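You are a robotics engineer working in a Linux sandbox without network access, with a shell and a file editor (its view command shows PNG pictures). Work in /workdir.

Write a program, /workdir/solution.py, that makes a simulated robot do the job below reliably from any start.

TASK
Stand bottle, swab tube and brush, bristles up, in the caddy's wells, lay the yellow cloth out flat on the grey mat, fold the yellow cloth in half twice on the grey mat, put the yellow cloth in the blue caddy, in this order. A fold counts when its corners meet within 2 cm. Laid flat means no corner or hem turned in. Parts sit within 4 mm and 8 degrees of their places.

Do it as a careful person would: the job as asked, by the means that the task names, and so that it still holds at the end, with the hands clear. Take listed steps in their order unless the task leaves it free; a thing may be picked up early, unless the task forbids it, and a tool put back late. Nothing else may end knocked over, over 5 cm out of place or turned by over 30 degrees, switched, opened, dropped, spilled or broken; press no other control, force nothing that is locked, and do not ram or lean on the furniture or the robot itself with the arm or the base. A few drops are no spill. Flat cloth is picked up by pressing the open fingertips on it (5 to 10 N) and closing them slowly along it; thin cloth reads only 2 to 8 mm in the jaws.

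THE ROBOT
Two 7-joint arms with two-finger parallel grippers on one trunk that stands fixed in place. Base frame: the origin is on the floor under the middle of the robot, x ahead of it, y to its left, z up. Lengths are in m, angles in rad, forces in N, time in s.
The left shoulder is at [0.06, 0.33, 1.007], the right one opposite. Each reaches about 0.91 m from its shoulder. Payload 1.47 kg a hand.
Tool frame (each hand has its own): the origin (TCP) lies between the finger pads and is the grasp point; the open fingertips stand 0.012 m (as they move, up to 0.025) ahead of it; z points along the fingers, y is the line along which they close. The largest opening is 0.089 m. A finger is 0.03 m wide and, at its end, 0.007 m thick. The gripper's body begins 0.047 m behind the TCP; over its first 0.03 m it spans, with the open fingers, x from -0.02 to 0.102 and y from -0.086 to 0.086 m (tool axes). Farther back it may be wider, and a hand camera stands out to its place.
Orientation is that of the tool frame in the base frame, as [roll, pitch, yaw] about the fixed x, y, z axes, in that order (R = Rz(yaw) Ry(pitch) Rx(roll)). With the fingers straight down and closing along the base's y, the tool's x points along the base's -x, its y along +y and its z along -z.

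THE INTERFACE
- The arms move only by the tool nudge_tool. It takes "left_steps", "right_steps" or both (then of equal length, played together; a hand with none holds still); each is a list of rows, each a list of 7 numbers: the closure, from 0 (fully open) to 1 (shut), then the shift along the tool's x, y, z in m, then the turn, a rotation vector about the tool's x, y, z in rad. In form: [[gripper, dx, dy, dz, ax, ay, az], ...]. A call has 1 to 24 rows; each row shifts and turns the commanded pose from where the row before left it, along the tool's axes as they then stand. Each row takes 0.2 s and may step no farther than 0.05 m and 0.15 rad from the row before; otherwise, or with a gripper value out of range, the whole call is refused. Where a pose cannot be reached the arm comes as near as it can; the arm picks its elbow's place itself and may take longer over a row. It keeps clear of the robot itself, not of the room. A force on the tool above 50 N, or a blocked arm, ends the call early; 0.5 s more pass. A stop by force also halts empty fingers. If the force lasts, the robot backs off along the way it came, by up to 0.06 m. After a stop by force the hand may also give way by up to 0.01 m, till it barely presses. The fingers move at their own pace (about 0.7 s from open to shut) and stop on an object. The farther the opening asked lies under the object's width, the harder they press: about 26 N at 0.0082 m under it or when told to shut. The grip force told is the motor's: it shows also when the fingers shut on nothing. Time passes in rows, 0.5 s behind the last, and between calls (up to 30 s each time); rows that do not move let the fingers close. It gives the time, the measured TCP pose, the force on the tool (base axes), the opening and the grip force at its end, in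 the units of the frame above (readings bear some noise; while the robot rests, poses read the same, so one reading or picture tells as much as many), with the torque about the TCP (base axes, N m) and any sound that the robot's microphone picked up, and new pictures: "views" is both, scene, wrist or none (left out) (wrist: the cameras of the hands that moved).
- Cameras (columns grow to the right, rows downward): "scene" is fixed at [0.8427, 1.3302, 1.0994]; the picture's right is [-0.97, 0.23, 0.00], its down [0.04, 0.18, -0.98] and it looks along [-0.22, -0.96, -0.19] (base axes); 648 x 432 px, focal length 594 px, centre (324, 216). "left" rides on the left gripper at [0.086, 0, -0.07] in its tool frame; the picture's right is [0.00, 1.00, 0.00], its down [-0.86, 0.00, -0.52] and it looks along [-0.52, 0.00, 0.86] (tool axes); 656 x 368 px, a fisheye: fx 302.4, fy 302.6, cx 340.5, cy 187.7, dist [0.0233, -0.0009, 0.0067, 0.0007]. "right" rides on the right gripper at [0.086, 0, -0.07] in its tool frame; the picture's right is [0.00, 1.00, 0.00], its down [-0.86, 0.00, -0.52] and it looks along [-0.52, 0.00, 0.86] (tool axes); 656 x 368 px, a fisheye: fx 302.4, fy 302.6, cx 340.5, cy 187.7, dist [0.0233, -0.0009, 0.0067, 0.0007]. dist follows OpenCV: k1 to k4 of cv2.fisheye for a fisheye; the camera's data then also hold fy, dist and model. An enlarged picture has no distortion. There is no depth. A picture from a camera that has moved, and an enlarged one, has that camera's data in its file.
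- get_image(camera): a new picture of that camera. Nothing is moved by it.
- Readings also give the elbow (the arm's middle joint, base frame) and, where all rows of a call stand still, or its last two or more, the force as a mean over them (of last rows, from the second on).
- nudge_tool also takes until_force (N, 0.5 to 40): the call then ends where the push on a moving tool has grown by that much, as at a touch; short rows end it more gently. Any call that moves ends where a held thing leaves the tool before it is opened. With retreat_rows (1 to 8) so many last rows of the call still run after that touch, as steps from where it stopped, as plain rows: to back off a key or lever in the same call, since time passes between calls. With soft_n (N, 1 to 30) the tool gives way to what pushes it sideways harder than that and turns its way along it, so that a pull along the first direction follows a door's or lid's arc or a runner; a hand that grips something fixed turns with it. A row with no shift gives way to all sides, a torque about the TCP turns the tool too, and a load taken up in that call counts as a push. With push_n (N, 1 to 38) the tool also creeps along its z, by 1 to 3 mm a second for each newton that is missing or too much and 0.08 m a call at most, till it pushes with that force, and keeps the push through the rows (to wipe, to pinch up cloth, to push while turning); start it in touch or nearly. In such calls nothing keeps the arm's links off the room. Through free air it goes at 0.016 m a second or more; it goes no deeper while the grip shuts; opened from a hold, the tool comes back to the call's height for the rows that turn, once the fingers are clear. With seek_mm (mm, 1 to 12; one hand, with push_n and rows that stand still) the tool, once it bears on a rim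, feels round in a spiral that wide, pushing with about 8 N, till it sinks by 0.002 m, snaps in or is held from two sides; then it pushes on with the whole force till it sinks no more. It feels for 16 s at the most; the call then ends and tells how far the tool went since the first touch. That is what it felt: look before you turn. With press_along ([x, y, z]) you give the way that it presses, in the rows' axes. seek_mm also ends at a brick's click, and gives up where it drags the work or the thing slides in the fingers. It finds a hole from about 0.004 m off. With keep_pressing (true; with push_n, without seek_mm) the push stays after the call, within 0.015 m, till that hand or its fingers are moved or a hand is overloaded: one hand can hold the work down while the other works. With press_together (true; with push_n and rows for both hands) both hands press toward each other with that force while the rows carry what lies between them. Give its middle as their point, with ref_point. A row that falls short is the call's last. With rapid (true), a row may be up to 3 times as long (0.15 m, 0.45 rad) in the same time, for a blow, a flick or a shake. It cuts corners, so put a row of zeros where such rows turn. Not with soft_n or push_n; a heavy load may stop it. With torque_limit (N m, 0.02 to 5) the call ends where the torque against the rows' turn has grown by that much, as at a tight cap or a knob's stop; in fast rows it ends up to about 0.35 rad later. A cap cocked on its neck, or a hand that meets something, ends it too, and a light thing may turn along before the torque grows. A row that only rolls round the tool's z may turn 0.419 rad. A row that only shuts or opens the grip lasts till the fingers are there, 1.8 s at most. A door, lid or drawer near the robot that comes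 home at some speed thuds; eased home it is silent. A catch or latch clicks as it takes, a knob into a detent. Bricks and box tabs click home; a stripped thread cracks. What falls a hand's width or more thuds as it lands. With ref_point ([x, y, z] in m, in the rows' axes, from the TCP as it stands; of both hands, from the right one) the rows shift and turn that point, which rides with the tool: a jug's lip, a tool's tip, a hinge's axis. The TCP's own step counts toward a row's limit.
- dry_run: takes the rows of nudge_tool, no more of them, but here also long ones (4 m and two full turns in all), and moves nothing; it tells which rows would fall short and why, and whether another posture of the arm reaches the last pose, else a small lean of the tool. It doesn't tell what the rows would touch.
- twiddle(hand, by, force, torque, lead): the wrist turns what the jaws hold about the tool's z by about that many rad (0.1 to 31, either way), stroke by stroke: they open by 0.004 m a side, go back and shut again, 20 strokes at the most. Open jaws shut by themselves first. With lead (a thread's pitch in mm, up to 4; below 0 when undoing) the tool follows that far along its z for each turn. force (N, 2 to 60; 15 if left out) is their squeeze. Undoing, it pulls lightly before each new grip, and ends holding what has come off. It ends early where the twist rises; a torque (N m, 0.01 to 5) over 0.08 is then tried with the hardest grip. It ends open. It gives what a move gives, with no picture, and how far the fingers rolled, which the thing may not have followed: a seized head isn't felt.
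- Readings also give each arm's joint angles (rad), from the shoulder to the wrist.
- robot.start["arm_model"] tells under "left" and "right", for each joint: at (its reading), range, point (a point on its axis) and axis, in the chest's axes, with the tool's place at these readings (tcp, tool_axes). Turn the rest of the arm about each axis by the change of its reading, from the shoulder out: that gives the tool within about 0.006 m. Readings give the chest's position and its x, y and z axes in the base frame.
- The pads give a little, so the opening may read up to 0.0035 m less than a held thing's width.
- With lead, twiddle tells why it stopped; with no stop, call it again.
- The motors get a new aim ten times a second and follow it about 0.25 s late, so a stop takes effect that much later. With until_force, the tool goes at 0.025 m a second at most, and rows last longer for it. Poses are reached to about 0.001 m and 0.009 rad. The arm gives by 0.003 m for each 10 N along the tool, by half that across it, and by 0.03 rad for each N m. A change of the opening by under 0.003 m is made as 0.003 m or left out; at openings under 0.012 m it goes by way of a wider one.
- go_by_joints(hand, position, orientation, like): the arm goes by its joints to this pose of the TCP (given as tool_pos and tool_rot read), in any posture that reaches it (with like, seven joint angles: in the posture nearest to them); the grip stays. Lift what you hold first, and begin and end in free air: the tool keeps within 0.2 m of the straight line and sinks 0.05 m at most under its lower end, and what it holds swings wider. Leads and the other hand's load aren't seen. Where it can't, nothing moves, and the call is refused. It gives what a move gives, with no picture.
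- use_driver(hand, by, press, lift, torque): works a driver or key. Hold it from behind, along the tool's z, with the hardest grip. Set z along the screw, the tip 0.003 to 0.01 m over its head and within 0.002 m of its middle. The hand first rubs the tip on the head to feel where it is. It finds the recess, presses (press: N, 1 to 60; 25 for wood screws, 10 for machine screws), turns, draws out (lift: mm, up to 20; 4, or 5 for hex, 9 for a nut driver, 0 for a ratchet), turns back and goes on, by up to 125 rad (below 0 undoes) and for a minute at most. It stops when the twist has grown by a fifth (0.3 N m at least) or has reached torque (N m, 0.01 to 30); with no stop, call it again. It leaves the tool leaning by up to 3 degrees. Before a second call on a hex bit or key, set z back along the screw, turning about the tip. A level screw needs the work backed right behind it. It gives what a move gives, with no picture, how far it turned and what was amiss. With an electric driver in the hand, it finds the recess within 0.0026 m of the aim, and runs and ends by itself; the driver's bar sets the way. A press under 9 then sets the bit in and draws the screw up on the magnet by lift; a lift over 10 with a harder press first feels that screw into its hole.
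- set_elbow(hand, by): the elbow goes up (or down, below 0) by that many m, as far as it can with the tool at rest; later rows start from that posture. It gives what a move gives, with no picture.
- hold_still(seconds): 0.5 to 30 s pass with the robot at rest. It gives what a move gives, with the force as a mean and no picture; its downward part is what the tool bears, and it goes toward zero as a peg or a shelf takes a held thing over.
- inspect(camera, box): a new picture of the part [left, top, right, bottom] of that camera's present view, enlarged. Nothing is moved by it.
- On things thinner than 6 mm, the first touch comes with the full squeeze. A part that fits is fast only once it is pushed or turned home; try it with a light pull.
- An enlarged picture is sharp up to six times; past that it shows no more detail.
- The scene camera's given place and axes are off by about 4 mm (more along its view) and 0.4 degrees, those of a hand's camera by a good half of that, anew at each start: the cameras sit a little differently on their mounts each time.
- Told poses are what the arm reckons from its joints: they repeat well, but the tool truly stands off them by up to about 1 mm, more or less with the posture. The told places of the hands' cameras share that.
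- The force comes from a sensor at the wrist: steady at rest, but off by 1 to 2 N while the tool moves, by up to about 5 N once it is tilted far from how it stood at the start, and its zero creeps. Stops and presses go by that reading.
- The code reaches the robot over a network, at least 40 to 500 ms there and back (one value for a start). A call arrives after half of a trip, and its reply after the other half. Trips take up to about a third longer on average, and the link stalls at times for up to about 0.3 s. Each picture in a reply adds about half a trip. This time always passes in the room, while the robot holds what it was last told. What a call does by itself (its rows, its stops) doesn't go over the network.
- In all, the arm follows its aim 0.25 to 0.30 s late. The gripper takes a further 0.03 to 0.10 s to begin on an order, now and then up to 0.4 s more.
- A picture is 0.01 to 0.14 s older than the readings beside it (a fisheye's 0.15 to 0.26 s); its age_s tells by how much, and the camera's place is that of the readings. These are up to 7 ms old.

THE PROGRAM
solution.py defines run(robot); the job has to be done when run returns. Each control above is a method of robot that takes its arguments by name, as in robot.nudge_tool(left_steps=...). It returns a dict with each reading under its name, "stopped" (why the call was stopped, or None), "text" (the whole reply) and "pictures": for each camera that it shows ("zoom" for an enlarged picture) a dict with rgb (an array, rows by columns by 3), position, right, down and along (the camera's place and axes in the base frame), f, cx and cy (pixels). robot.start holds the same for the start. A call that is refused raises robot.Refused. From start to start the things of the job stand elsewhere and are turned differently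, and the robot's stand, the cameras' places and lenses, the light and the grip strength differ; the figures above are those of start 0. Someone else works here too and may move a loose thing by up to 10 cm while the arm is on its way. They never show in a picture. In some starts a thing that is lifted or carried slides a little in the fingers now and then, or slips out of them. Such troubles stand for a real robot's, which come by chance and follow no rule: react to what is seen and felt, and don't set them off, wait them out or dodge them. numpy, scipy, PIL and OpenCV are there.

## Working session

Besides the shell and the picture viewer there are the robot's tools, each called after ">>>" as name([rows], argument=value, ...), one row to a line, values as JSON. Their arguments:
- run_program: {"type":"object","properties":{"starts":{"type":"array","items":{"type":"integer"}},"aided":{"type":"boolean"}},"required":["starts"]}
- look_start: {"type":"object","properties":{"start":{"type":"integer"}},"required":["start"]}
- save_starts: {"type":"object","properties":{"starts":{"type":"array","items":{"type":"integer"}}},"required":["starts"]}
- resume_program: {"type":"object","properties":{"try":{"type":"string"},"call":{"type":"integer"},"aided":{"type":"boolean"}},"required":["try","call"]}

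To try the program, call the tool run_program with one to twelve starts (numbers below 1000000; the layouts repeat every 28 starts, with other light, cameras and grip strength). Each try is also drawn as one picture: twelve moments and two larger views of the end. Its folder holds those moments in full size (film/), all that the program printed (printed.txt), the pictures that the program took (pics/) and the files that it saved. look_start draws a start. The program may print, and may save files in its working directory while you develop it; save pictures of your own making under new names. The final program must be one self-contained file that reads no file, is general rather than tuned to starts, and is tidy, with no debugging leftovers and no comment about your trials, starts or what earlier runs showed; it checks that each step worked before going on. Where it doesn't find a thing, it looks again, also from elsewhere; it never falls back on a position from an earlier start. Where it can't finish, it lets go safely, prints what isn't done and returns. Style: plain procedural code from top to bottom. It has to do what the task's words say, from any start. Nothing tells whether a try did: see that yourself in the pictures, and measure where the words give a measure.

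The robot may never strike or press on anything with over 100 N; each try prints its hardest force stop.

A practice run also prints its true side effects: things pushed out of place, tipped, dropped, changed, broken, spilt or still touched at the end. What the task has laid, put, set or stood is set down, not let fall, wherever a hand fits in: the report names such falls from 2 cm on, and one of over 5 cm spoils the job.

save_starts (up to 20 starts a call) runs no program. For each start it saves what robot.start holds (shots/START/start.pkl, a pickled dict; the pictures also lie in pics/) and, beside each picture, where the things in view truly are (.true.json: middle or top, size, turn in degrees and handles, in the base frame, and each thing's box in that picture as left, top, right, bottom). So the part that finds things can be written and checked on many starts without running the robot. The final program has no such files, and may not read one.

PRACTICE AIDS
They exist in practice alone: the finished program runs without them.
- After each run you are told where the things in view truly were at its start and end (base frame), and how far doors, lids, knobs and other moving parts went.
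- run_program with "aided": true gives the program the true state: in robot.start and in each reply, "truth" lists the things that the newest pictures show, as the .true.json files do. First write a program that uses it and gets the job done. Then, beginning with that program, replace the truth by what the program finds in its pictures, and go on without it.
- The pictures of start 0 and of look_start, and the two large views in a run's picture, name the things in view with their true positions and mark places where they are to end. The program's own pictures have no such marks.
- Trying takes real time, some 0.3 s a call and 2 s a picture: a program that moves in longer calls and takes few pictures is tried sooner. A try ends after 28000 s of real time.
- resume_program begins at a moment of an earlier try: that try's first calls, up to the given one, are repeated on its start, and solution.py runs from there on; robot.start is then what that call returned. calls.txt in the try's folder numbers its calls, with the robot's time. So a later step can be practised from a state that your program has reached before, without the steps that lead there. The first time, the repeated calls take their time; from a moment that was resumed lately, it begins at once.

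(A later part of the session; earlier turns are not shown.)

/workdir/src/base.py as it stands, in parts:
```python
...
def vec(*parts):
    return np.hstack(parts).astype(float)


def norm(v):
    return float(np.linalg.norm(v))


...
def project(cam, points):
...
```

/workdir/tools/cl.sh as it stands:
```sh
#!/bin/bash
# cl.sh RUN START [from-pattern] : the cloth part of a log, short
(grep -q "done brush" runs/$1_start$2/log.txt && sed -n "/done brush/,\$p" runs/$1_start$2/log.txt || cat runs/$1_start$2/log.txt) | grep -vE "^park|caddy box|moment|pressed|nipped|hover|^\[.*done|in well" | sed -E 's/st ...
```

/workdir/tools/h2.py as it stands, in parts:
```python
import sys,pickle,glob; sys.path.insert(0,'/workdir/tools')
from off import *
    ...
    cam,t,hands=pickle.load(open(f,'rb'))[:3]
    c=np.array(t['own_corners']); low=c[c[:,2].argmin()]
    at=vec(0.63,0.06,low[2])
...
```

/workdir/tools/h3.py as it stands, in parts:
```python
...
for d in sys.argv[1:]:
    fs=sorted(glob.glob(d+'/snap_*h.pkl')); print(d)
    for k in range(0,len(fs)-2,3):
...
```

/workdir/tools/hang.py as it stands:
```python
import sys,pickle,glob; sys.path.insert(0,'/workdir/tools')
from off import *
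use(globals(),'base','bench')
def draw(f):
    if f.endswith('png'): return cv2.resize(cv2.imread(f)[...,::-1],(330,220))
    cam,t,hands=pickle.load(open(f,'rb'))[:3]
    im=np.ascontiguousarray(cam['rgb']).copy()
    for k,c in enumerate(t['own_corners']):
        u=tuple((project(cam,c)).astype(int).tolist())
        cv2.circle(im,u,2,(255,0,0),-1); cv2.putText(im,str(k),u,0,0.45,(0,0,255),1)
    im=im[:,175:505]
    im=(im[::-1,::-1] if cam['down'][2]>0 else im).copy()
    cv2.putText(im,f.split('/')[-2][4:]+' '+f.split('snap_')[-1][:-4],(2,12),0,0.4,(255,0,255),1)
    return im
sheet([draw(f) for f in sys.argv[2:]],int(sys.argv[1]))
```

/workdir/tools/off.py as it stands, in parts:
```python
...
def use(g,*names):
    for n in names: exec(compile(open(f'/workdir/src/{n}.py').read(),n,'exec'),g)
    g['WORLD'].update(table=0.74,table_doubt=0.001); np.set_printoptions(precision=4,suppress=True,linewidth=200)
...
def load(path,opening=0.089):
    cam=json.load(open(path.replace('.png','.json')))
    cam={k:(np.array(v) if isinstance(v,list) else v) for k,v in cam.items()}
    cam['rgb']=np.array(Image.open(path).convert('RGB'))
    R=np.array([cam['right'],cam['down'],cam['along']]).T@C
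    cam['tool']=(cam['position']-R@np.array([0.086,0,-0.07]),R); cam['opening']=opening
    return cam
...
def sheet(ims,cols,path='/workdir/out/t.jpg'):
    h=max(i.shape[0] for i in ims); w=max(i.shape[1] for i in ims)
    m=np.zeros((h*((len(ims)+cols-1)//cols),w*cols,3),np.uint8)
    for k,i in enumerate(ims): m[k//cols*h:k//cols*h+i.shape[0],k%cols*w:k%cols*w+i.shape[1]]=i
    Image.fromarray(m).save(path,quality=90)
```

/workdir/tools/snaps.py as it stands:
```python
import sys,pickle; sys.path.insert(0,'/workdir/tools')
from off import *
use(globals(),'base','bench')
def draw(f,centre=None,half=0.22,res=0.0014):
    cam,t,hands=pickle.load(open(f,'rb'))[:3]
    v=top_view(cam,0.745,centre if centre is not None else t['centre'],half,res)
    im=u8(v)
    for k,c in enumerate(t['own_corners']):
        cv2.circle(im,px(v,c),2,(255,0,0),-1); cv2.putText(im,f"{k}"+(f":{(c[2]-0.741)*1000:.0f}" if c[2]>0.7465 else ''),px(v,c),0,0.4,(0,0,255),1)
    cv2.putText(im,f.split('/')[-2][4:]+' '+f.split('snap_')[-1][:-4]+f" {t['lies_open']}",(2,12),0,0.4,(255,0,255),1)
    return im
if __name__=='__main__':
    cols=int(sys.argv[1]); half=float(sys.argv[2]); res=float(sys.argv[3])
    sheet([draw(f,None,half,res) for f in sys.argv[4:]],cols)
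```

>>> run_program(starts=[2,5,11,13,15,17,19,20,21,23], aided=true)

```text
start 2: the program ran to its end; ended at 153 s after 84 calls; force stops 0; side effects: none; picture: runs/077_start2/film.png
truly, at the start (base frame, m): flux cleaner bottle middle [0.576, 0.331, 0.79], turned -107.0 degrees; swab tube middle [0.517, 0.233, 0.784], turned -88.0 degrees; flux brush middle [0.563, 0.466, 0.747], turned 175.0 degrees; yellow cloth middle [0.773, 0.434, 0.76], its own corners [[0.787, 0.468, 0.741], [0.857, 0.396, 0.769], [0.834, 0.377, 0.784], [0.643, 0.454, 0.741]], 28% lying open; grey mat top [0.71, 0.08, 0.742], turned -90.0 degrees; blue caddy top [0.647, -0.24, 0.744], turned -90.0 degrees; blue caddy middle [0.675, -0.24, 0.76], turned -90.0 degrees
truly, at the end (base frame, m): flux cleaner bottle middle [0.576, 0.331, 0.79], turned -107.0 degrees; swab tube middle [0.517, 0.233, 0.784], turned -88.0 degrees; flux brush middle [0.563, 0.466, 0.747], turned 175.0 degrees; yellow cloth middle [0.602, 0.143, 0.76], its own corners [[0.67, 0.132, 0.743], [0.679, 0.238, 0.744], [0.67, 0.055, 0.744], [0.578, 0.105, 0.75]], 25% lying open; grey mat top [0.71, 0.08, 0.742], turned -90.0 degrees; blue caddy top [0.647, -0.24, 0.744], turned -90.0 degrees

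start 5: the program ran to its end; ended at 139 s after 55 calls; force stops 0; side effects: none; picture: runs/077_start5/film.png
truly, at the start (base frame, m): flux cleaner bottle middle [0.588, 0.319, 0.79], turned -92.0 degrees; swab tube middle [0.53, 0.367, 0.784], turned 91.0 degrees; flux brush middle [0.529, 0.479, 0.747], turned 174.0 degrees; yellow cloth middle [0.767, 0.403, 0.759], its own corners [[0.784, 0.443, 0.741], [0.841, 0.381, 0.757], [0.837, 0.345, 0.767], [0.653, 0.42, 0.741]], 29% lying open; grey mat top [0.71, 0.08, 0.742], turned -90.0 degrees; blue caddy top [0.647, -0.24, 0.744], turned -90.0 degrees; blue caddy middle [0.675, -0.24, 0.76], turned -90.0 degrees
truly, at the end (base frame, m): flux cleaner bottle middle [0.588, 0.319, 0.79], turned -92.0 degrees; swab tube middle [0.53, 0.367, 0.784], turned 91.0 degrees; flux brush middle [0.529, 0.479, 0.747], turned 174.0 degrees; yellow cloth middle [0.745, 0.148, 0.747], its own corners [[0.601, 0.072, 0.743], [0.847, -0.026, 0.764], [0.649, 0.162, 0.745], [0.751, 0.286, 0.741]], 57% lying open; grey mat top [0.71, 0.08, 0.742], turned -90.0 degrees; blue caddy top [0.647, -0.24, 0.744], turned -90.0 degrees

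start 11: the program ran to its end; ended at 157 s after 77 calls; force stops 0; side effects: none; picture: runs/077_start11/film.png
truly, at the start (base frame, m): flux cleaner bottle middle [0.548, 0.312, 0.79], turned 16.0 degrees; swab tube middle [0.701, 0.574, 0.784], turned -40.0 degrees; flux brush middle [0.544, 0.473, 0.747], turned 171.0 degrees; yellow cloth middle [0.774, 0.381, 0.759], its own corners [[0.803, 0.418, 0.741], [0.856, 0.328, 0.741], [0.83, 0.313, 0.746], [0.647, 0.42, 0.741]], 29% lying open; grey mat top [0.71, 0.08, 0.742], turned -90.0 degrees; blue caddy top [0.647, -0.24, 0.744], turned -90.0 degrees; blue caddy middle [0.675, -0.24, 0.76], turned -90.0 degrees
truly, at the end (base frame, m): flux cleaner bottle middle [0.548, 0.312, 0.79], turned 16.0 degrees; swab tube middle [0.701, 0.574, 0.784], turned -40.0 degrees; flux brush middle [0.544, 0.473, 0.747], turned 171.0 degrees; yellow cloth middle [0.622, 0.118, 0.761], its own corners [[0.655, 0.104, 0.744], [0.645, 0.261, 0.757], [0.708, 0.102, 0.743], [0.59, 0.083, 0.743]], 24% lying open; grey mat top [0.71, 0.08, 0.742], turned -90.0 degrees; blue caddy top [0.647, -0.24, 0.744], turned -90.0 degrees

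start 13: the program ran to its end; ended at 168 s after 90 calls; force stops 0; side effects: none; picture: runs/077_start13/film.png
truly, at the start (base frame, m): flux cleaner bottle middle [0.569, 0.348, 0.79], turned -158.0 degrees; swab tube middle [0.678, 0.542, 0.784], turned 126.0 degrees; flux brush middle [0.57, 0.518, 0.747], turned -179.0 degrees; yellow cloth middle [0.772, 0.382, 0.758], its own corners [[0.809, 0.399, 0.741], [0.841, 0.312, 0.741], [0.821, 0.309, 0.755], [0.645, 0.448, 0.741]], 31% lying open; grey mat top [0.71, 0.08, 0.742], turned -90.0 degrees; blue caddy top [0.647, -0.24, 0.744], turned -90.0 degrees
truly, at the end (base frame, m): flux cleaner bottle middle [0.569, 0.348, 0.79], turned -158.0 degrees; swab tube middle [0.678, 0.542, 0.784], turned 126.0 degrees; flux brush middle [0.57, 0.518, 0.747], turned -179.0 degrees; yellow cloth middle [0.624, 0.116, 0.76], its own corners [[0.679, 0.074, 0.743], [0.655, 0.26, 0.757], [0.699, 0.041, 0.744], [0.588, 0.092, 0.75]], 26% lying open; grey mat top [0.71, 0.08, 0.742], turned -90.0 degrees; blue caddy top [0.647, -0.24, 0.744], turned -90.0 degrees

start 15: the program ran to its end; ended at 161 s after 77 calls; force stops 0; side effects: none; picture: runs/077_start15/film.png
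truly, at the start (base frame, m): flux cleaner bottle middle [0.559, 0.315, 0.79], turned -172.0 degrees; swab tube middle [0.637, 0.544, 0.784], turned -3.0 degrees; flux brush middle [0.547, 0.441, 0.747], turned 171.0 degrees; yellow cloth middle [0.788, 0.373, 0.755], its own corners [[0.828, 0.393, 0.741], [0.864, 0.334, 0.758], [0.84, 0.307, 0.767], [0.66, 0.429, 0.741]], 30% lying open; grey mat top [0.71, 0.08, 0.742], turned -90.0 degrees; blue caddy top [0.647, -0.24, 0.744], turned -90.0 degrees; blue caddy middle [0.675, -0.24, 0.76], turned -90.0 degrees
truly, at the end (base frame, m): flux cleaner bottle middle [0.559, 0.315, 0.79], turned -172.0 degrees; swab tube middle [0.637, 0.544, 0.784], turned -3.0 degrees; flux brush middle [0.547, 0.441, 0.747], turned 171.0 degrees; yellow cloth middle [0.628, 0.139, 0.759], its own corners [[0.671, 0.255, 0.768], [0.675, 0.243, 0.756], [0.608, 0.012, 0.752], [0.701, 0.088, 0.747]], 25% lying open; grey mat top [0.71, 0.08, 0.742], turned -90.0 degrees; blue caddy top [0.647, -0.24, 0.744], turned -90.0 degrees

start 17: the program ran to its end; ended at 120 s after 63 calls; force stops 0; side effects: none; picture: runs/077_start17/film.png
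truly, at the start (base frame, m): flux cleaner bottle middle [0.534, 0.322, 0.79], turned -93.0 degrees; swab tube middle [0.685, 0.515, 0.784], turned 132.0 degrees; flux brush middle [0.545, 0.502, 0.747], turned -174.0 degrees; yellow cloth middle [0.791, 0.38, 0.758], its own corners [[0.821, 0.419, 0.741], [0.863, 0.35, 0.759], [0.851, 0.314, 0.761], [0.666, 0.437, 0.741]], 30% lying open; grey mat top [0.71, 0.08, 0.742], turned -90.0 degrees; blue caddy top [0.647, -0.24, 0.744], turned -90.0 degrees
truly, at the end (base frame, m): flux cleaner bottle middle [0.534, 0.322, 0.79], turned -93.0 degrees; swab tube middle [0.685, 0.515, 0.784], turned 132.0 degrees; flux brush middle [0.545, 0.502, 0.747], turned -174.0 degrees; yellow cloth middle [0.668, -0.022, 0.756], its own corners [[0.851, 0.018, 0.753], [0.627, -0.108, 0.749], [0.642, -0.062, 0.743], [0.678, -0.112, 0.742]], 34% lying open; grey mat top [0.71, 0.08, 0.742], turned -90.0 degrees; blue caddy top [0.647, -0.24, 0.744], turned -90.0 degrees

start 19: the program ran to its end; ended at 185 s after 105 calls; force stops 0; side effects: none; picture: runs/077_start19/film.png
truly, at the start (base frame, m): flux cleaner bottle middle [0.567, 0.319, 0.79], turned -39.0 degrees; swab tube middle [0.614, 0.52, 0.784], turned -151.0 degrees; flux brush middle [0.562, 0.501, 0.747], turned 175.0 degrees; yellow cloth middle [0.752, 0.379, 0.758], its own corners [[0.773, 0.412, 0.741], [0.834, 0.347, 0.742], [0.796, 0.315, 0.759], [0.623, 0.445, 0.741]], 31% lying open; grey mat top [0.71, 0.08, 0.742], turned -90.0 degrees; blue caddy top [0.647, -0.24, 0.744], turned -90.0 degrees; blue caddy middle [0.675, -0.24, 0.76], turned -90.0 degrees
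truly, at the end (base frame, m): flux cleaner bottle middle [0.567, 0.319, 0.79], turned -39.0 degrees; swab tube middle [0.614, 0.52, 0.784], turned -151.0 degrees; flux brush middle [0.562, 0.501, 0.747], turned 175.0 degrees; yellow cloth middle [0.675, -0.047, 0.756], its own corners [[0.615, 0.037, 0.743], [0.845, -0.022, 0.774], [0.577, -0.023, 0.743], [0.685, -0.067, 0.743]], 31% lying open; grey mat top [0.71, 0.08, 0.742], turned -90.0 degrees; blue caddy top [0.647, -0.24, 0.744], turned -90.0 degrees

start 20: the program ran to its end; ended at 166 s after 91 calls; force stops 0; side effects: none; picture: runs/077_start20/film.png
truly, at the start (base frame, m): flux cleaner bottle middle [0.569, 0.31, 0.79], turned 80.0 degrees; swab tube middle [0.545, 0.384, 0.784], turned -84.0 degrees; flux brush middle [0.545, 0.483, 0.747], turned -168.0 degrees; yellow cloth middle [0.749, 0.373, 0.76], its own corners [[0.779, 0.406, 0.741], [0.839, 0.322, 0.759], [0.807, 0.309, 0.748], [0.627, 0.417, 0.741]], 28% lying open; grey mat top [0.71, 0.08, 0.742], turned -90.0 degrees; blue caddy top [0.647, -0.24, 0.744], turned -90.0 degrees; blue caddy middle [0.675, -0.24, 0.76], turned -90.0 degrees
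truly, at the end (base frame, m): flux cleaner bottle middle [0.569, 0.31, 0.79], turned 80.0 degrees; swab tube middle [0.545, 0.384, 0.784], turned -84.0 degrees; flux brush middle [0.545, 0.483, 0.747], turned -168.0 degrees; yellow cloth middle [0.643, 0.085, 0.758], its own corners [[0.672, 0.251, 0.747], [0.663, 0.08, 0.743], [0.593, 0.048, 0.744], [0.664, 0.108, 0.745]], 23% lying open; grey mat top [0.71, 0.08, 0.742], turned -90.0 degrees; blue caddy top [0.647, -0.24, 0.744], turned -90.0 degrees

start 21: the program ran to its end; ended at 161 s after 83 calls; force stops 0; side effects: none; picture: runs/077_start21/film.png
truly, at the start (base frame, m): flux cleaner bottle middle [0.544, 0.303, 0.79], turned -148.0 degrees; swab tube middle [0.524, 0.404, 0.784], turned 0.0 degrees; flux brush middle [0.562, 0.514, 0.747], turned -175.0 degrees; yellow cloth middle [0.754, 0.369, 0.758], its own corners [[0.78, 0.403, 0.741], [0.832, 0.339, 0.753], [0.798, 0.313, 0.786], [0.642, 0.447, 0.741]], 27% lying open; grey mat top [0.71, 0.08, 0.742], turned -90.0 degrees; blue caddy top [0.647, -0.24, 0.744], turned -90.0 degrees
truly, at the end (base frame, m): flux cleaner bottle middle [0.544, 0.303, 0.79], turned -148.0 degrees; swab tube middle [0.524, 0.404, 0.784], turned 0.0 degrees; flux brush middle [0.562, 0.514, 0.747], turned -175.0 degrees; yellow cloth middle [0.63, 0.12, 0.759], its own corners [[0.67, 0.247, 0.743], [0.661, 0.12, 0.751], [0.598, 0.093, 0.743], [0.668, 0.09, 0.743]], 23% lying open; grey mat top [0.71, 0.08, 0.742], turned -90.0 degrees; blue caddy top [0.647, -0.24, 0.744], turned -90.0 degrees

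start 23: the program ran to its end; ended at 165 s after 82 calls; force stops 0; side effects: none; picture: runs/077_start23/film.png
truly, at the start (base frame, m): flux cleaner bottle middle [0.543, 0.302, 0.79], turned -72.0 degrees; swab tube middle [0.636, 0.575, 0.784], turned -17.0 degrees; flux brush middle [0.567, 0.484, 0.747], turned -176.0 degrees; yellow cloth middle [0.769, 0.402, 0.759], its own corners [[0.804, 0.424, 0.741], [0.843, 0.36, 0.757], [0.829, 0.351, 0.785], [0.643, 0.467, 0.741]], 28% lying open; grey mat top [0.71, 0.08, 0.742], turned -90.0 degrees; blue caddy top [0.647, -0.24, 0.744], turned -90.0 degrees
truly, at the end (base frame, m): flux cleaner bottle middle [0.543, 0.302, 0.79], turned -72.0 degrees; swab tube middle [0.636, 0.575, 0.784], turned -17.0 degrees; flux brush middle [0.567, 0.484, 0.747], turned -176.0 degrees; yellow cloth middle [0.741, 0.138, 0.747], its own corners [[0.592, 0.066, 0.743], [0.845, -0.031, 0.772], [0.652, 0.124, 0.744], [0.703, 0.339, 0.747]], 61% lying open; grey mat top [0.71, 0.08, 0.742], turned -90.0 degrees; blue caddy top [0.647, -0.24, 0.744], turned -90.0 degrees
```

```bash
cd /workdir; for s in 2 5 11 13 15 17 19 20 21 23; do echo "== $s"; bash tools/cl.sh 077 $s 170 | grep -v "watch\|h \[\["; done
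```

```text
== 2
 @01o [[787,468,1],[857,396,29],[834,377,44],[643,454,1]] {12: 33}
LOOK folds 0 area 0.270 t=13
 tips [(([.640, .454]), 1.1, c3:3)]
 grabbed left [0.715 0.434] w 2.4
 lowest [.675 .102 1.1148] c0:11 [([20.0, -87.0, 3.0], .005), ([-21.0, -21.0, 15.0], .004)]
 askew 0.93 turn 0.0
 lowest [.618 .039 1.0785] c1:7 [([11.0, 12.0, 25.0], .004), ([-23.0, -57.0, 30.0], .000)]
 askew -0.08 turn -0.9
 taken right w 2.1 1 [0.414, 0.197, -0.028, 1.986, 2.135, 0.922, 0.77] c1:36
 @handed [[622,48,34],[643,19,225],[605,77,55],[630,134,84]] {02: 40, 23: 69}
[84.4] handed l p=[0.631 .179 .917] w=.002| r p=[ .612 -.001 .967] w=.002
[0.888, 0.304, -0.284, 1.88, 2.334, 0.042, -2.255]
 @23o [[670,132,3],[679,238,4],[670,55,4],[578,105,10]] 
LOOK folds 0 area 0.244 t=152
 tips [(([.573, .045]), 2.8, c3:60), (([.666, .059]), 2.1, c2:5), (([.676, 0.242 ]), 1.6, c1:5)]
TROUBLE dev limit
real 635.6325399875641 152.5
== 5
 @01o [[784,443,1],[841,381,17],[837,345,27],[653,420,1]] {12: 38}
LOOK folds 0 area 0.291 t=13
 tips [(([.844, .336]), 4.3, c2:11), (([.630, .425]), 2.2, c3:24)]
 grabbed left [0.709 0.407] w 3.1
 lowest [0.677 .033 1.0783] c1:11 [([26.0, 12.0, 32.0], .001), ([-28.0, -11.0, 20.0], .001)]
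 askew -0.8 turn 0.0
 taken right w 2.0 2 [0.321, 0.295, 0.122, 1.831, 2.368, 0.696, 0.609] c1:23
 @handed [[641,131,3],[617,-1,246],[611,114,40],[569,157,104]] {02: 51}
[79.2] handed l p=[.630 .178 .916] w=.003| r p=[ 0.614 -.002 0.968 ] w=.002
[0.826, 0.302, -0.223, 1.869, 2.37, 0.03, -2.311]
 lowest [.582 .084 0.909 ] c3:9 [([-29.0, -1.0, 54.0], .003), ([53.0, -55.0, 75.0], .006)]
 askew 0.62 turn 0.0
 taken left w 2.0 0 [0.166, 0.106, 0.077, 2.512, 2.468, 1.148, 0.309] c3:72
 @doubled [[634,87,98],[670,-81,336],[605,146,193],[576,306,285]] 
[122.0] doubled l p=[.569 .247 1.0672] w=.002| r p=[ .663 -0.068 1.0675] w=.002
.328 [0.073, 0.133, 0.096, 1.593, -0.017, 1.419, 1.77] [0.73, 0.691, -0.635, 0.901, 0.405, 1.531, 1.243]
 @08o [[601,72,3],[847,-26,24],[649,162,5],[751,286,1]] 
LOOK folds 0 area 0.583 t=139
 tips [(([.603, .071]), 0.5, c0:2)]
TROUBLE dev limit
real 578.5431671142578 138.9
== 11
 @01o [[803,418,1],[856,328,1],[830,313,6],[647,420,1]] {12: 30}
LOOK folds 0 area 0.278 t=14
 tips []
 grabbed left [0.713 0.39 ] w 3.2
 lowest [.703 .052 1.0883] c1:7 [([-26.0, -17.0, 17.0], .001), ([18.0, 33.0, 35.0], .003)]
 askew -0.35 turn 0.0
 taken right w 2.0 1 [0.349, 0.387, 0.119, 1.672, 2.334, 0.627, 0.654] c1:24
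 @handed [[671,135,3],[626,7,244],[607,118,38],[604,182,66]] 
[81.7] handed l p=[.630 .180 .917] w=.003| r p=[ .614 -.001 .968] w=.002
[0.82, 0.3, -0.218, 1.874, 2.346, 0.038, -2.279]
 lowest [0.563 0.068 .913] c3:5 [([-16.0, -12.0, 58.0], .004), ([71.0, -4.0, 61.0], .008)]
 askew 1.3 turn 0.0
 @20o [[655,104,4],[645,261,17],[708,102,3],[590,83,3]] {02: 53, 03: 68}
LOOK folds 0 area 0.217 t=156
 tips []
TROUBLE dev limit
real 612.7382516860962 156.2
== 13
 @01o [[809,399,1],[841,312,1],[821,309,15],[645,448,1]] {12: 25}
LOOK folds 0 area 0.303 t=14
 tips [(([.643, .447]), 2.2, c3:1)]
 grabbed left [0.712 0.41 ] w 2.8
 lowest [0.685 .022 1.0608] c1:11 [([8.0, 7.0, 28.0], .001), ([-36.0, -2.0, 21.0], .001)]
 askew -0.99 turn 0.0
 lowest [.691 .058 1.0538] c1:9 [([5.0, 6.0, 26.0], .000), ([-33.0, -5.0, 25.0], .001)]
 askew -0.9 turn 0.9
 lowest [.635 .008 1.044 ] c1:7 [([10.0, 11.0, 26.0], .002), ([-30.0, -11.0, 25.0], .000)]
 askew -0.7 turn -0.9
 taken right w 2.4 1 [0.311, 0.192, 0.096, 2.065, 2.433, 0.813, 0.515] c1:25
 @handed [[680,141,3],[629,8,240],[597,66,3],[591,181,94]] 
[93.7] handed l p=[.629 .193 .916] w=.002| r p=[ .613 -.002 .967] w=.002
[0.812, 0.3, -0.209, 1.874, 2.36, 0.037, -2.3]
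 lowest [.563 .073 .925] c3:5 [([-14.0, -22.0, 64.0], .002), ([72.0, -6.0, 64.0], .009)]
 askew 1.38 turn 0.0
 lowest [.616 0.124 .923] c3:15 [([-58.0, -16.0, 55.0], .005), ([16.0, -12.0, 60.0], .003)]
 askew 1.25 turn -0.9
 lowest [0.569 .034 .921] c3:11 [([-11.0, -18.0, 58.0], .003), ([67.0, 37.0, 52.0], .003)]
 askew -1.34 turn 0.9
 lowest [.624 .114 .921] c3:14 [([-56.0, -14.0, 54.0], .009), ([10.0, -4.0, 58.0], .002)]
 askew 1.35 turn -0.9
 lowest [.575 .037 .920] c3:5 [([-18.0, -19.0, 59.0], 0.001), ([69.0, 32.0, 54.0], .003)]
 askew -1.41 turn 0.89
 @26o [[679,74,3],[655,260,17],[699,41,4],[588,92,10]] {02: 39}
LOOK folds 0 area 0.241 t=168
 tips [(([.697, .038]), 2.0, c2:3)]
TROUBLE dev limit
real 685.6486766338348 167.7
== 15
 @01o [[828,393,1],[864,334,18],[840,307,27],[660,429,1]] {12: 37}
LOOK folds 0 area 0.309 t=12
 tips [(([.654, .435]), 2.8, c3:8)]
 grabbed left [0.731 0.387] w 2.3
 lowest [.669 .062 1.0775] c0:6 [([11.0, 20.0, 31.0], .000), ([-43.0, -16.0, 17.0], .002)]
 askew -0.61 turn 0.0
 taken right w 3.5 1 [0.337, 0.323, 0.164, 1.791, 2.426, 0.651, 0.55] c0:27
 @handed [[631,16,226],[641,4,203],[593,72,160],[589,76,125]] {01: 28, 23: 35}
[97.0] handed l p=[.628 .177 .918] w=.002| r p=[.612 0.002 0.967 ] w=.004
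[0.859, 0.307, -0.251, 1.871, 2.354, 0.037, -2.283]
 @20o [[671,255,28],[675,243,16],[608,12,12],[701,88,7]] {01: 17}
LOOK folds 0 area 0.237 t=161
 tips [(([.706, .089]), 2.7, c3:5), (([.730, .178]), 2.3, c1:85)]
TROUBLE dev limit
real 689.6395847797394 160.8
== 17
travel fell short right [ .439 -.176 1.0481] [ 0.5 -0.36 1. ] [2.677, -1.56, -0.754, 2.007, -1.475, 2.562, -3.06]
 @01o [[821,419,1],[863,350,19],[851,314,21],[666,437,1]] {12: 38}
LOOK folds 0 area 0.296 t=18
 tips [(([.891, .406]), 3.1, c1:63)]
 grabbed left [0.735 0.386] w 2.7
 lowest [0.619 .081 1.08 ] c0:2 [([21.0, -9.0, 26.0], 0.002), ([-7.0, 23.0, 32.0], .001)]
 askew 1.1 turn 0.0
 lowest [.630 0.093 1.0846] c0:3 [([13.0, -24.0, 25.0], .001), ([3.0, 10.0, 26.0], .000)]
 askew 0.68 turn -0.9
 taken right w 1.7 2 [0.335, 0.515, -0.007, 1.555, 1.749, 1.272, 1.045] c0:16
 @handed [[620,9,238],[631,150,3],[677,183,40],[615,98,186]] {12: 68}
[73.1] handed l p=[.628 .175 .918] w=.002| r p=[.612 .003 .966] w=.002
[0.866, 0.307, -0.258, 1.878, 2.328, 0.051, -2.253]
 lowest [.615 .056 .915] c2:10 [([24.0, -102.0, 86.0], .009), ([-31.0, 45.0, 42.0], .008)]
 askew -0.01 turn 0.0
 taken left w 0.0 1 [-0.002, 0.344, 0.031, 2.215, 1.89, 1.356, 0.546] c2:73
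 @doubled [[672,-82,326],[690,-69,62],[640,-63,9],[741,-11,109]] 
[102.2] doubled l p=[.568 .248 1.0655] w=.000| r p=[ .663 -.070 1.0669] w=.001
.333 [0.169, 0.129, -0.016, 1.602, 0.009, 1.414, 1.747] [0.73, 0.695, -0.644, 0.897, 0.412, 1.536, 1.23]
 @11o [[851,18,13],[627,-108,9],[642,-62,3],[678,-112,2]] {12: 49, 13: 52, 23: 62}
LOOK folds 0 area 0.330 t=120
 tips [(([ .565, -.060]), 4.5, c2:77), (([.559, 0.009 ]), 4.4, c2:109)]
TROUBLE dev limit
real 507.4276239871979 120.2
== 19
 @01o [[773,412,1],[834,347,2],[796,315,19],[623,445,1]] {12: 53}
LOOK folds 0 area 0.297 t=13
 tips [(([.625, .445]), 1.5, c3:2)]
 grabbed left [0.687 0.398] w 2.7
 lowest [.672 .023 1.0749] c1:2 [([14.0, -8.0, 26.0], .001), ([-47.0, -14.0, 17.0], .002)]
 askew -1.11 turn -0.6
 lowest [.686 .039 1.0766] c1:1 [([17.0, -7.0, 26.0], .000), ([-45.0, -7.0, 24.0], .000)]
 askew -1.21 turn -0.09
 lowest [0.669 0.073 1.0746] c1:9 [([-10.0, -33.0, 24.0], .000), ([14.0, 18.0, 26.0], 0.001)]
 askew -0.08 turn 0.9
 taken right w 2.0 1 [0.372, 0.391, 0.054, 1.73, 2.11, 0.855, 0.808] c1:28
 @handed [[642,34,82],[635,13,232],[641,149,6],[575,167,116]] 
[107.3] handed l p=[0.629 .178 .915] w=.002| r p=[ .613 -.002 .967] w=.002
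[0.862, 0.302, -0.265, 1.88, 2.367, 0.052, -2.293]
 lowest [ .633 -.013 .921] c3:17 [([-58.0, -0.0, 51.0], .004), ([15.0, 57.0, 44.0], 0.003)]
 askew -1.27 turn 0.0
 lowest [.674 .026 .917] c3:2 [([-29.0, -41.0, 59.0], .003), ([4.0, 16.0, 54.0], .000)]
 askew -0.9 turn 0.9
 lowest [.585 .010 .916] c3:16 [([-47.0, 41.0, 49.0], .002), ([52.0, 43.0, 52.0], 0.002)]
 askew 1.21 turn -0.9
 lowest [.670 .028 .913] c3:3 [([-38.0, 67.0, 46.0], .013), ([17.0, -104.0, 69.0], .004)]
 askew -0.06 turn 0.9
 taken left w 0.0 1 [0.11, 0.476, -0.089, 2.007, 1.876, 1.395, 0.637] c2:65
 @doubled [[599,4,114],[674,-80,309],[651,-25,50],[685,-62,9]] {23: 65}
[167.8] doubled l p=[0.57 .247 1.0666] w=.000| r p=[ .663 -.068 1.0665] w=.002
.330 [0.368, 0.133, -0.227, 1.6, 0.031, 1.412, 1.737] [0.791, 0.709, -0.759, 0.923, 0.496, 1.531, 1.208]
 @29o [[615,37,3],[845,-22,34],[577,-23,3],[685,-67,3]] 
LOOK folds 0 area 0.316 t=185
 tips []
TROUBLE dev limit
real 824.9058227539062 185.0
== 20
 @01o [[779,406,1],[839,322,19],[807,309,8],[627,417,1]] {12: 36}
LOOK folds 0 area 0.278 t=12
 tips []
 grabbed left [0.694 0.365] w 2.7
 lowest [.670 .086 1.059 ] c0:4 [([34.0, -12.0, 27.0], .001), ([-17.0, -13.0, 23.0], .000)]
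 askew -1.17 turn 0.0
 lowest [.672 .051 1.0419] c0:1 [([10.0, -5.0, 26.0], .000), ([-49.0, 27.0, 25.0], 0.001)]
 askew 1.44 turn 0.9
 lowest [ .639 -.002 1.0531] c0:6 [([5.0, -8.0, 26.0], .001), ([-8.0, 61.0, 32.0], .003)]
 askew 0.57 turn -0.54
 taken right w 2.0 1 [0.103, 0.508, 0.058, 1.649, 1.646, 1.405, 0.983] c0:23
 @handed [[629,12,241],[657,137,4],[663,174,60],[584,103,140]] {12: 67}
[86.7] handed l p=[.631 .192 .917] w=.002| r p=[.612 .000 .968] w=.002
[0.836, 0.302, -0.236, 1.871, 2.402, 0.042, -2.337]
 lowest [.606 .076 0.93 ] c2:38 [([-45.0, -7.0, 52.0], .006), ([39.0, 39.0, 46.0], .006)]
 askew -1.44 turn 0.0
 lowest [.602 .059 .927] c2:37 [([-22.0, -34.0, 60.0], .002), ([31.0, 29.0, 53.0], .001)]
 askew -1.08 turn 0.9
 lowest [.631 0.09 .928] c2:39 [([-44.0, 6.0, 52.0], .003), ([52.0, -20.0, 62.0], .003)]
 askew 0.94 turn -0.9
 lowest [.595 .047 .924] c2:34 [([-18.0, -22.0, 58.0], 0.003), ([31.0, 36.0, 52.0], .002)]
 askew -1.07 turn 0.9
 lowest [.620 .099 .918] c2:30 [([-42.0, -3.0, 54.0], .002), ([53.0, -23.0, 62.0], .002)]
 askew 0.99 turn -0.9
 @26o [[672,251,7],[663,80,3],[593,48,4],[664,108,5]] {13: 28}
LOOK folds 0 area 0.226 t=166
 tips [(([ .565, -.002]), 3.9, c2:58)]
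TROUBLE dev limit
real 709.6020922660828 165.5
== 21
 @01o [[780,403,1],[832,339,13],[798,313,46],[642,447,1]] {12: 54}
LOOK folds 0 area 0.257 t=15
 tips [(([.636, .446]), 3.4, c3:5)]
 grabbed left [0.718 0.371] w 1.9
 lowest [.622 .082 1.0013] c0:10 [([47.0, -10.0, 25.0], .006), ([-9.0, 24.0, 26.0], .000)]
 askew 1.39 turn 0.0
 lowest [.668 .097 1.001 ] c0:5 [([-11.0, 10.0, 26.0], 0.018), ([-32.0, -71.0, 22.0], .000)]
 askew 0.12 turn -0.9
 taken right w 1.9 1 [0.326, 0.613, 0.066, 1.611, 1.963, 1.065, 0.803] c1:19
 @handed [[640,27,222],[595,1,119],[569,156,81],[600,182,25]] {23: 69}
[76.7] handed l p=[.631 .223 .916] w=.001| r p=[ .613 -.001 0.969 ] w=.002
[0.859, 0.304, -0.25, 1.873, 2.316, 0.026, -2.241]
 lowest [.544 0.055 .924] c2:5 [([6.0, -7.0, 59.0], .003), ([60.0, 4.0, 56.0], .007)]
 askew 1.4 turn 0.0
 lowest [0.58 .123 .925] c2:7 [([-29.0, -55.0, 65.0], .005), ([39.0, -30.0, 65.0], .003)]
 askew 1.55 turn -0.9
 lowest [.567 .006 .924] c2:4 [([-13.0, 10.0, 54.0], .002), ([54.0, 30.0, 53.0], .002)]
 askew 1.49 turn 0.69
 lowest [.591 .110 .924] c2:10 [([-39.0, -31.0, 59.0], .004), ([27.0, -20.0, 61.0], .003)]
 askew 1.37 turn -0.8
 lowest [.578 .018 .920] c2:4 [([-21.0, -4.0, 56.0], 0.003), ([59.0, 12.0, 56.0], .003)]
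 askew 1.4 turn 0.9
 @23o [[670,247,3],[661,120,11],[598,93,3],[668,90,3]] {12: 69, 13: 32}
LOOK folds 0 area 0.211 t=161
 tips [(([.718, .100]), 3.4, c3:51)]
TROUBLE dev limit
real 616.665164232254 160.9
== 23
 @01o [[804,424,1],[843,360,17],[829,351,45],[643,467,1]] {12: 33}
LOOK folds 0 area 0.270 t=15
 tips [(([.645, 0.461 ]), 3.2, c3:7)]
 grabbed left [0.708 0.421] w 3.2
 lowest [.681 .034 1.0758] c1:6 [([26.0, 10.0, 31.0], .002), ([-29.0, -2.0, 22.0], .001)]
 askew -0.99 turn 0.0
 lowest [.666 .084 1.0602] c1:13 [([9.0, 61.0, 26.0], .003), ([-8.0, -14.0, 26.0], .001)]
 askew 0.14 turn 0.9
 taken right w 2.0 0 [0.365, 0.511, -0.012, 1.611, 1.915, 1.086, 0.929] c1:29
 @handed [[672,137,3],[634,12,239],[655,57,168],[629,208,68]] 
[82.4] handed l p=[.627 .179 .916] w=.003| r p=[ .613 -.002 .968] w=.002
[0.857, 0.298, -0.253, 1.881, 2.323, 0.042, -2.253]
 lowest [.586 .081 .912] c3:3 [([-35.0, -19.0, 59.0], .004), ([55.0, -12.0, 64.0], .006)]
 askew 1.28 turn 0.0
 lowest [.616 .114 .909] c3:6 [([-34.0, 31.0, 48.0], .001), ([43.0, -112.0, 77.0], .016)]
 askew 0.13 turn -0.9
 taken left w 2.0 1 [0.127, 0.272, -0.173, 2.327, 1.991, 1.377, 0.515] c3:69
 @doubled [[634,89,82],[677,-91,312],[601,109,171],[562,297,274]] 
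[147.2] doubled l p=[.567 .252 1.0665] w=.002| r p=[ .663 -.073 1.0671] w=.002
.338 [0.274, 0.117, -0.133, 1.616, 0.019, 1.405, 1.738] [0.665, 0.651, -0.501, 0.929, 0.314, 1.504, 1.267]
 @20o [[592,66,3],[845,-31,32],[652,124,4],[703,339,7]] 
LOOK folds 0 area 0.606 t=164
 tips [(([.591, .065]), 0.8, c0:1), (([.766, .310]), 4.9, c3:70), (([.703, .338]), 0.9, c3:1)]
 pair [.703 .338] [.591 .065] 0.9 0.8 False
TROUBLE PAIR
real 673.0001034736633 164.4
```

```bash
cd /workdir; python3 tools/hang.py 6 runs/077_start2/snap_{08,09,10}h.pkl runs/077_start11/snap_{08,09,10}h.pkl runs/077_start13/snap_{11,12,13}h.pkl runs/077_start20/snap_{11,12,13}h.pkl runs/077_start21/snap_{08,09,10}h.pkl runs/077_start17/snap_{08,09,10}h.pkl; cp out/t.jpg out/a.jpg; python3 tools/snaps.py 2 0.3 0.001 runs/077_start5/snap_08o.pkl runs/077_start23/snap_20o.pkl
```

```text
(no output)
```

View /workdir/out/a.jpg

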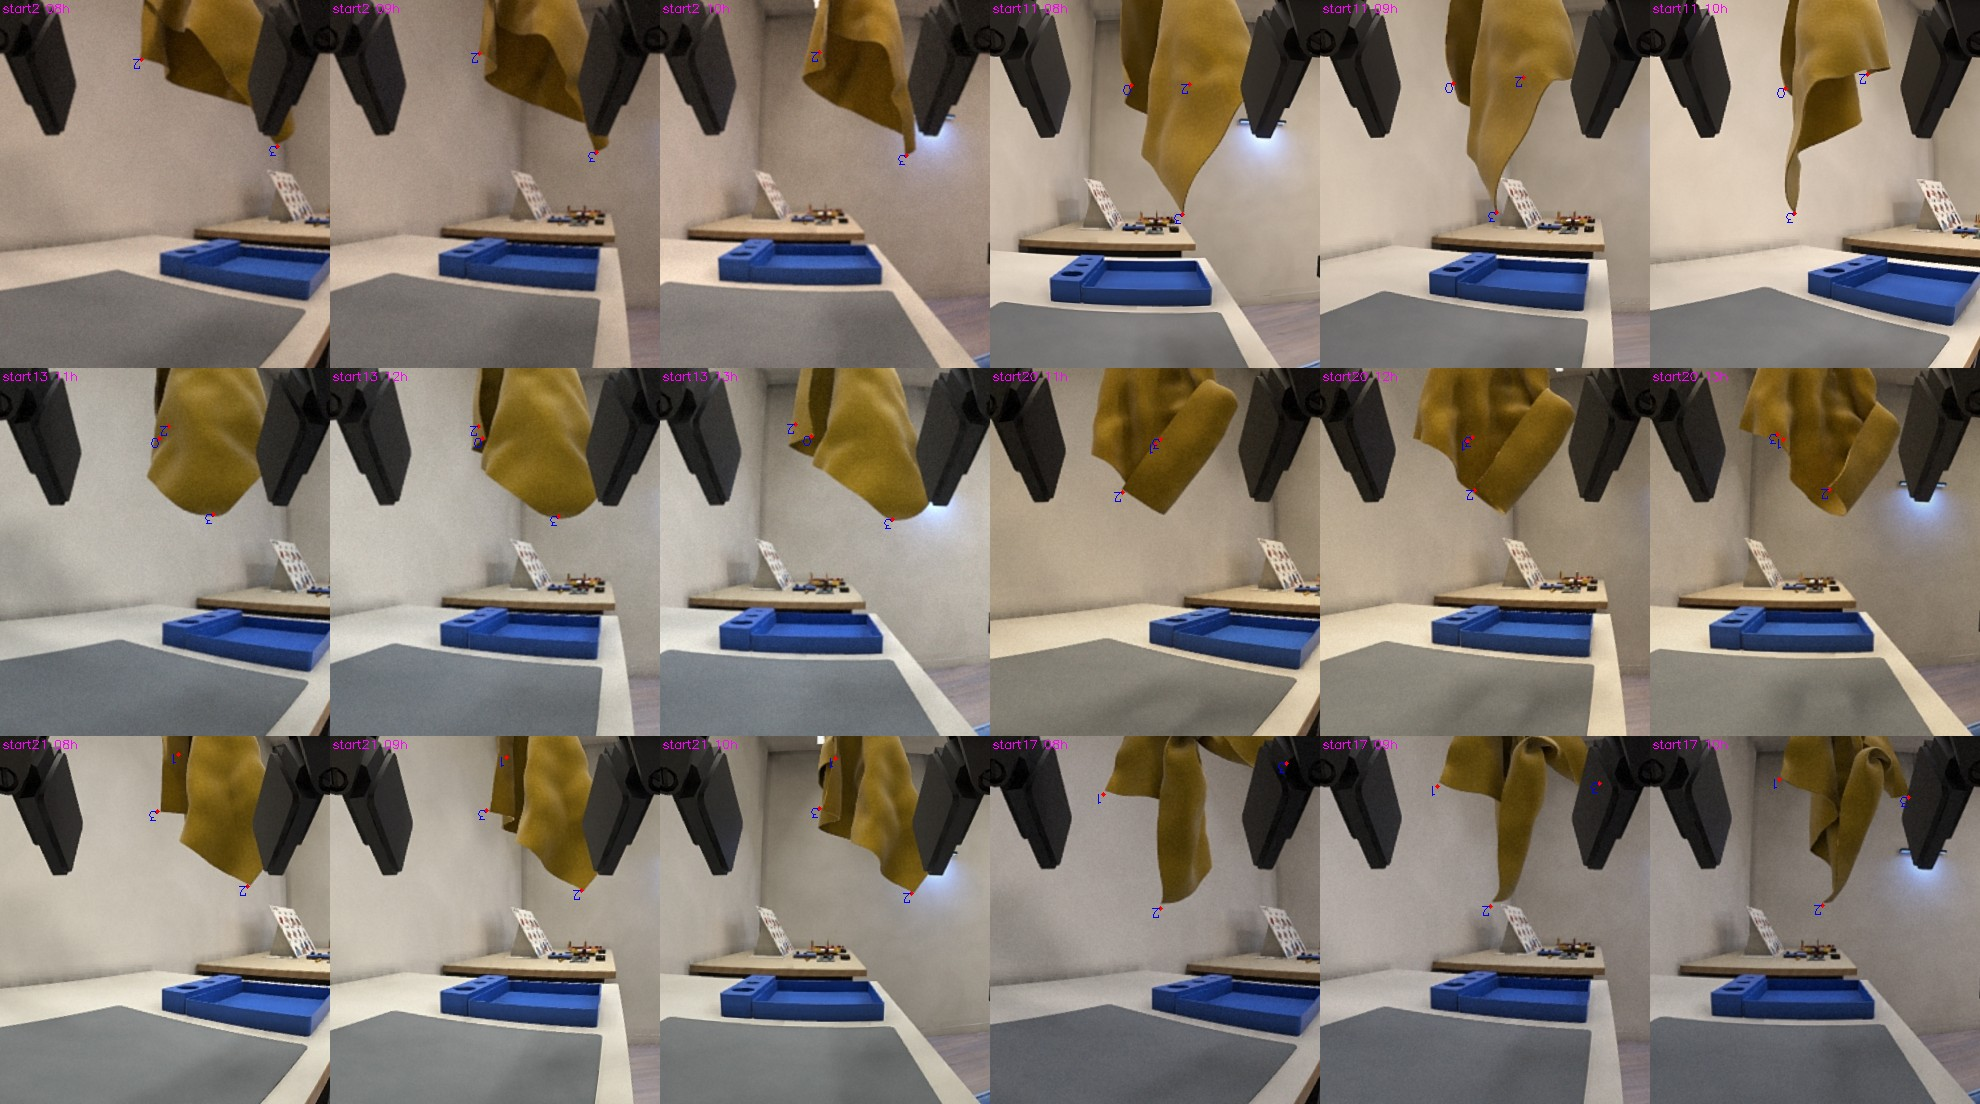

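View /workdir/out/t.jpg

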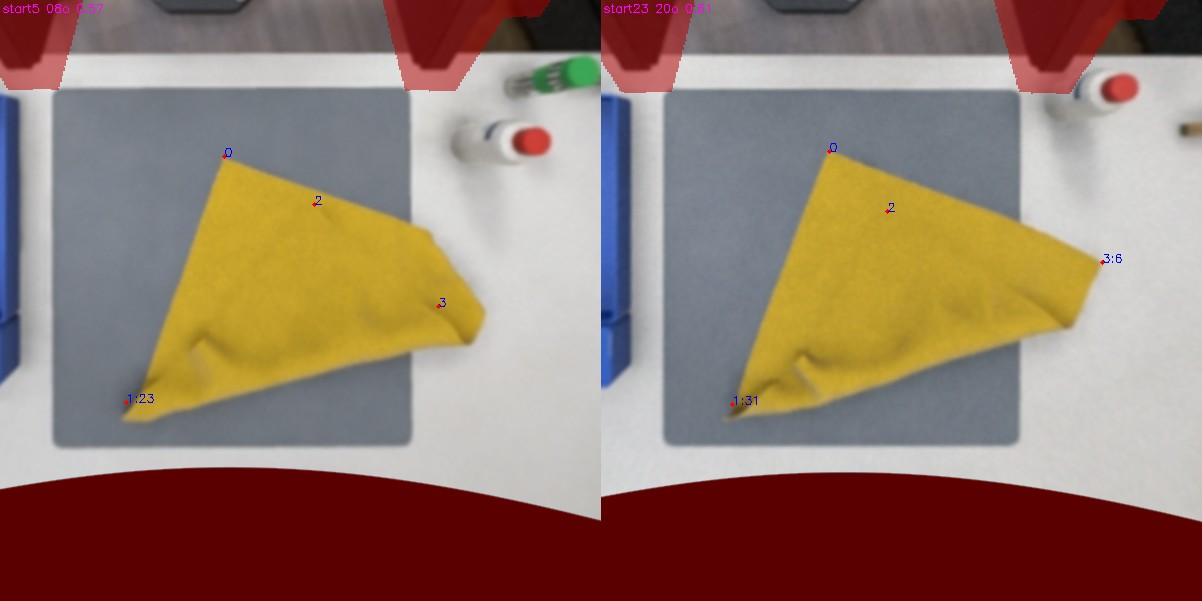

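```bash
cd /workdir; cat > tools/h4.py <<'EOF'
import sys,pickle,glob; sys.path.insert(0,'/workdir/tools')
from off import *
use(globals(),'base','bench')
ims=[]
for d in sys.argv[1:]:
    fs=[f for f in sorted(glob.glob(d+'/snap_*h.pkl'))]
    L=[(f,*pickle.load(open(f,'rb'))) for f in fs]
    L=[l for l in L if np.array(l[2]['own_corners'])[:,2].max()>1.26 and norm(l[1]['tool'][0]-l[3]['left'][0])<0.01][:9]
    for f,cam,t,hands in L:
        im=np.ascontiguousarray(cam['rgb'][::-1,::-1]).copy(); im=cv2.convertScaleAbs(im,alpha=1.3)
        for k,c in enumerate(t['own_corners']):
            u=(vec(655,367)-project(cam,c)).astype(int)
            cv2.circle(im,tuple(u.tolist()),2,(255,0,0),-1)
        im=im[:200,205:425].copy()
        cv2.putText(im,f.split('/')[-2][9:]+' '+f.split('snap_')[-1][:-4],(2,190),0,0.4,(255,0,255),1)
        ims.append(im)
    ims+=[np.zeros((200,220,3),np.uint8)]*(-len(ims)%9)
sheet(ims,9)
EOF
python3 tools/h4.py runs/077_start{2,11,13,19,21,23}
```

```text
(no output)
```

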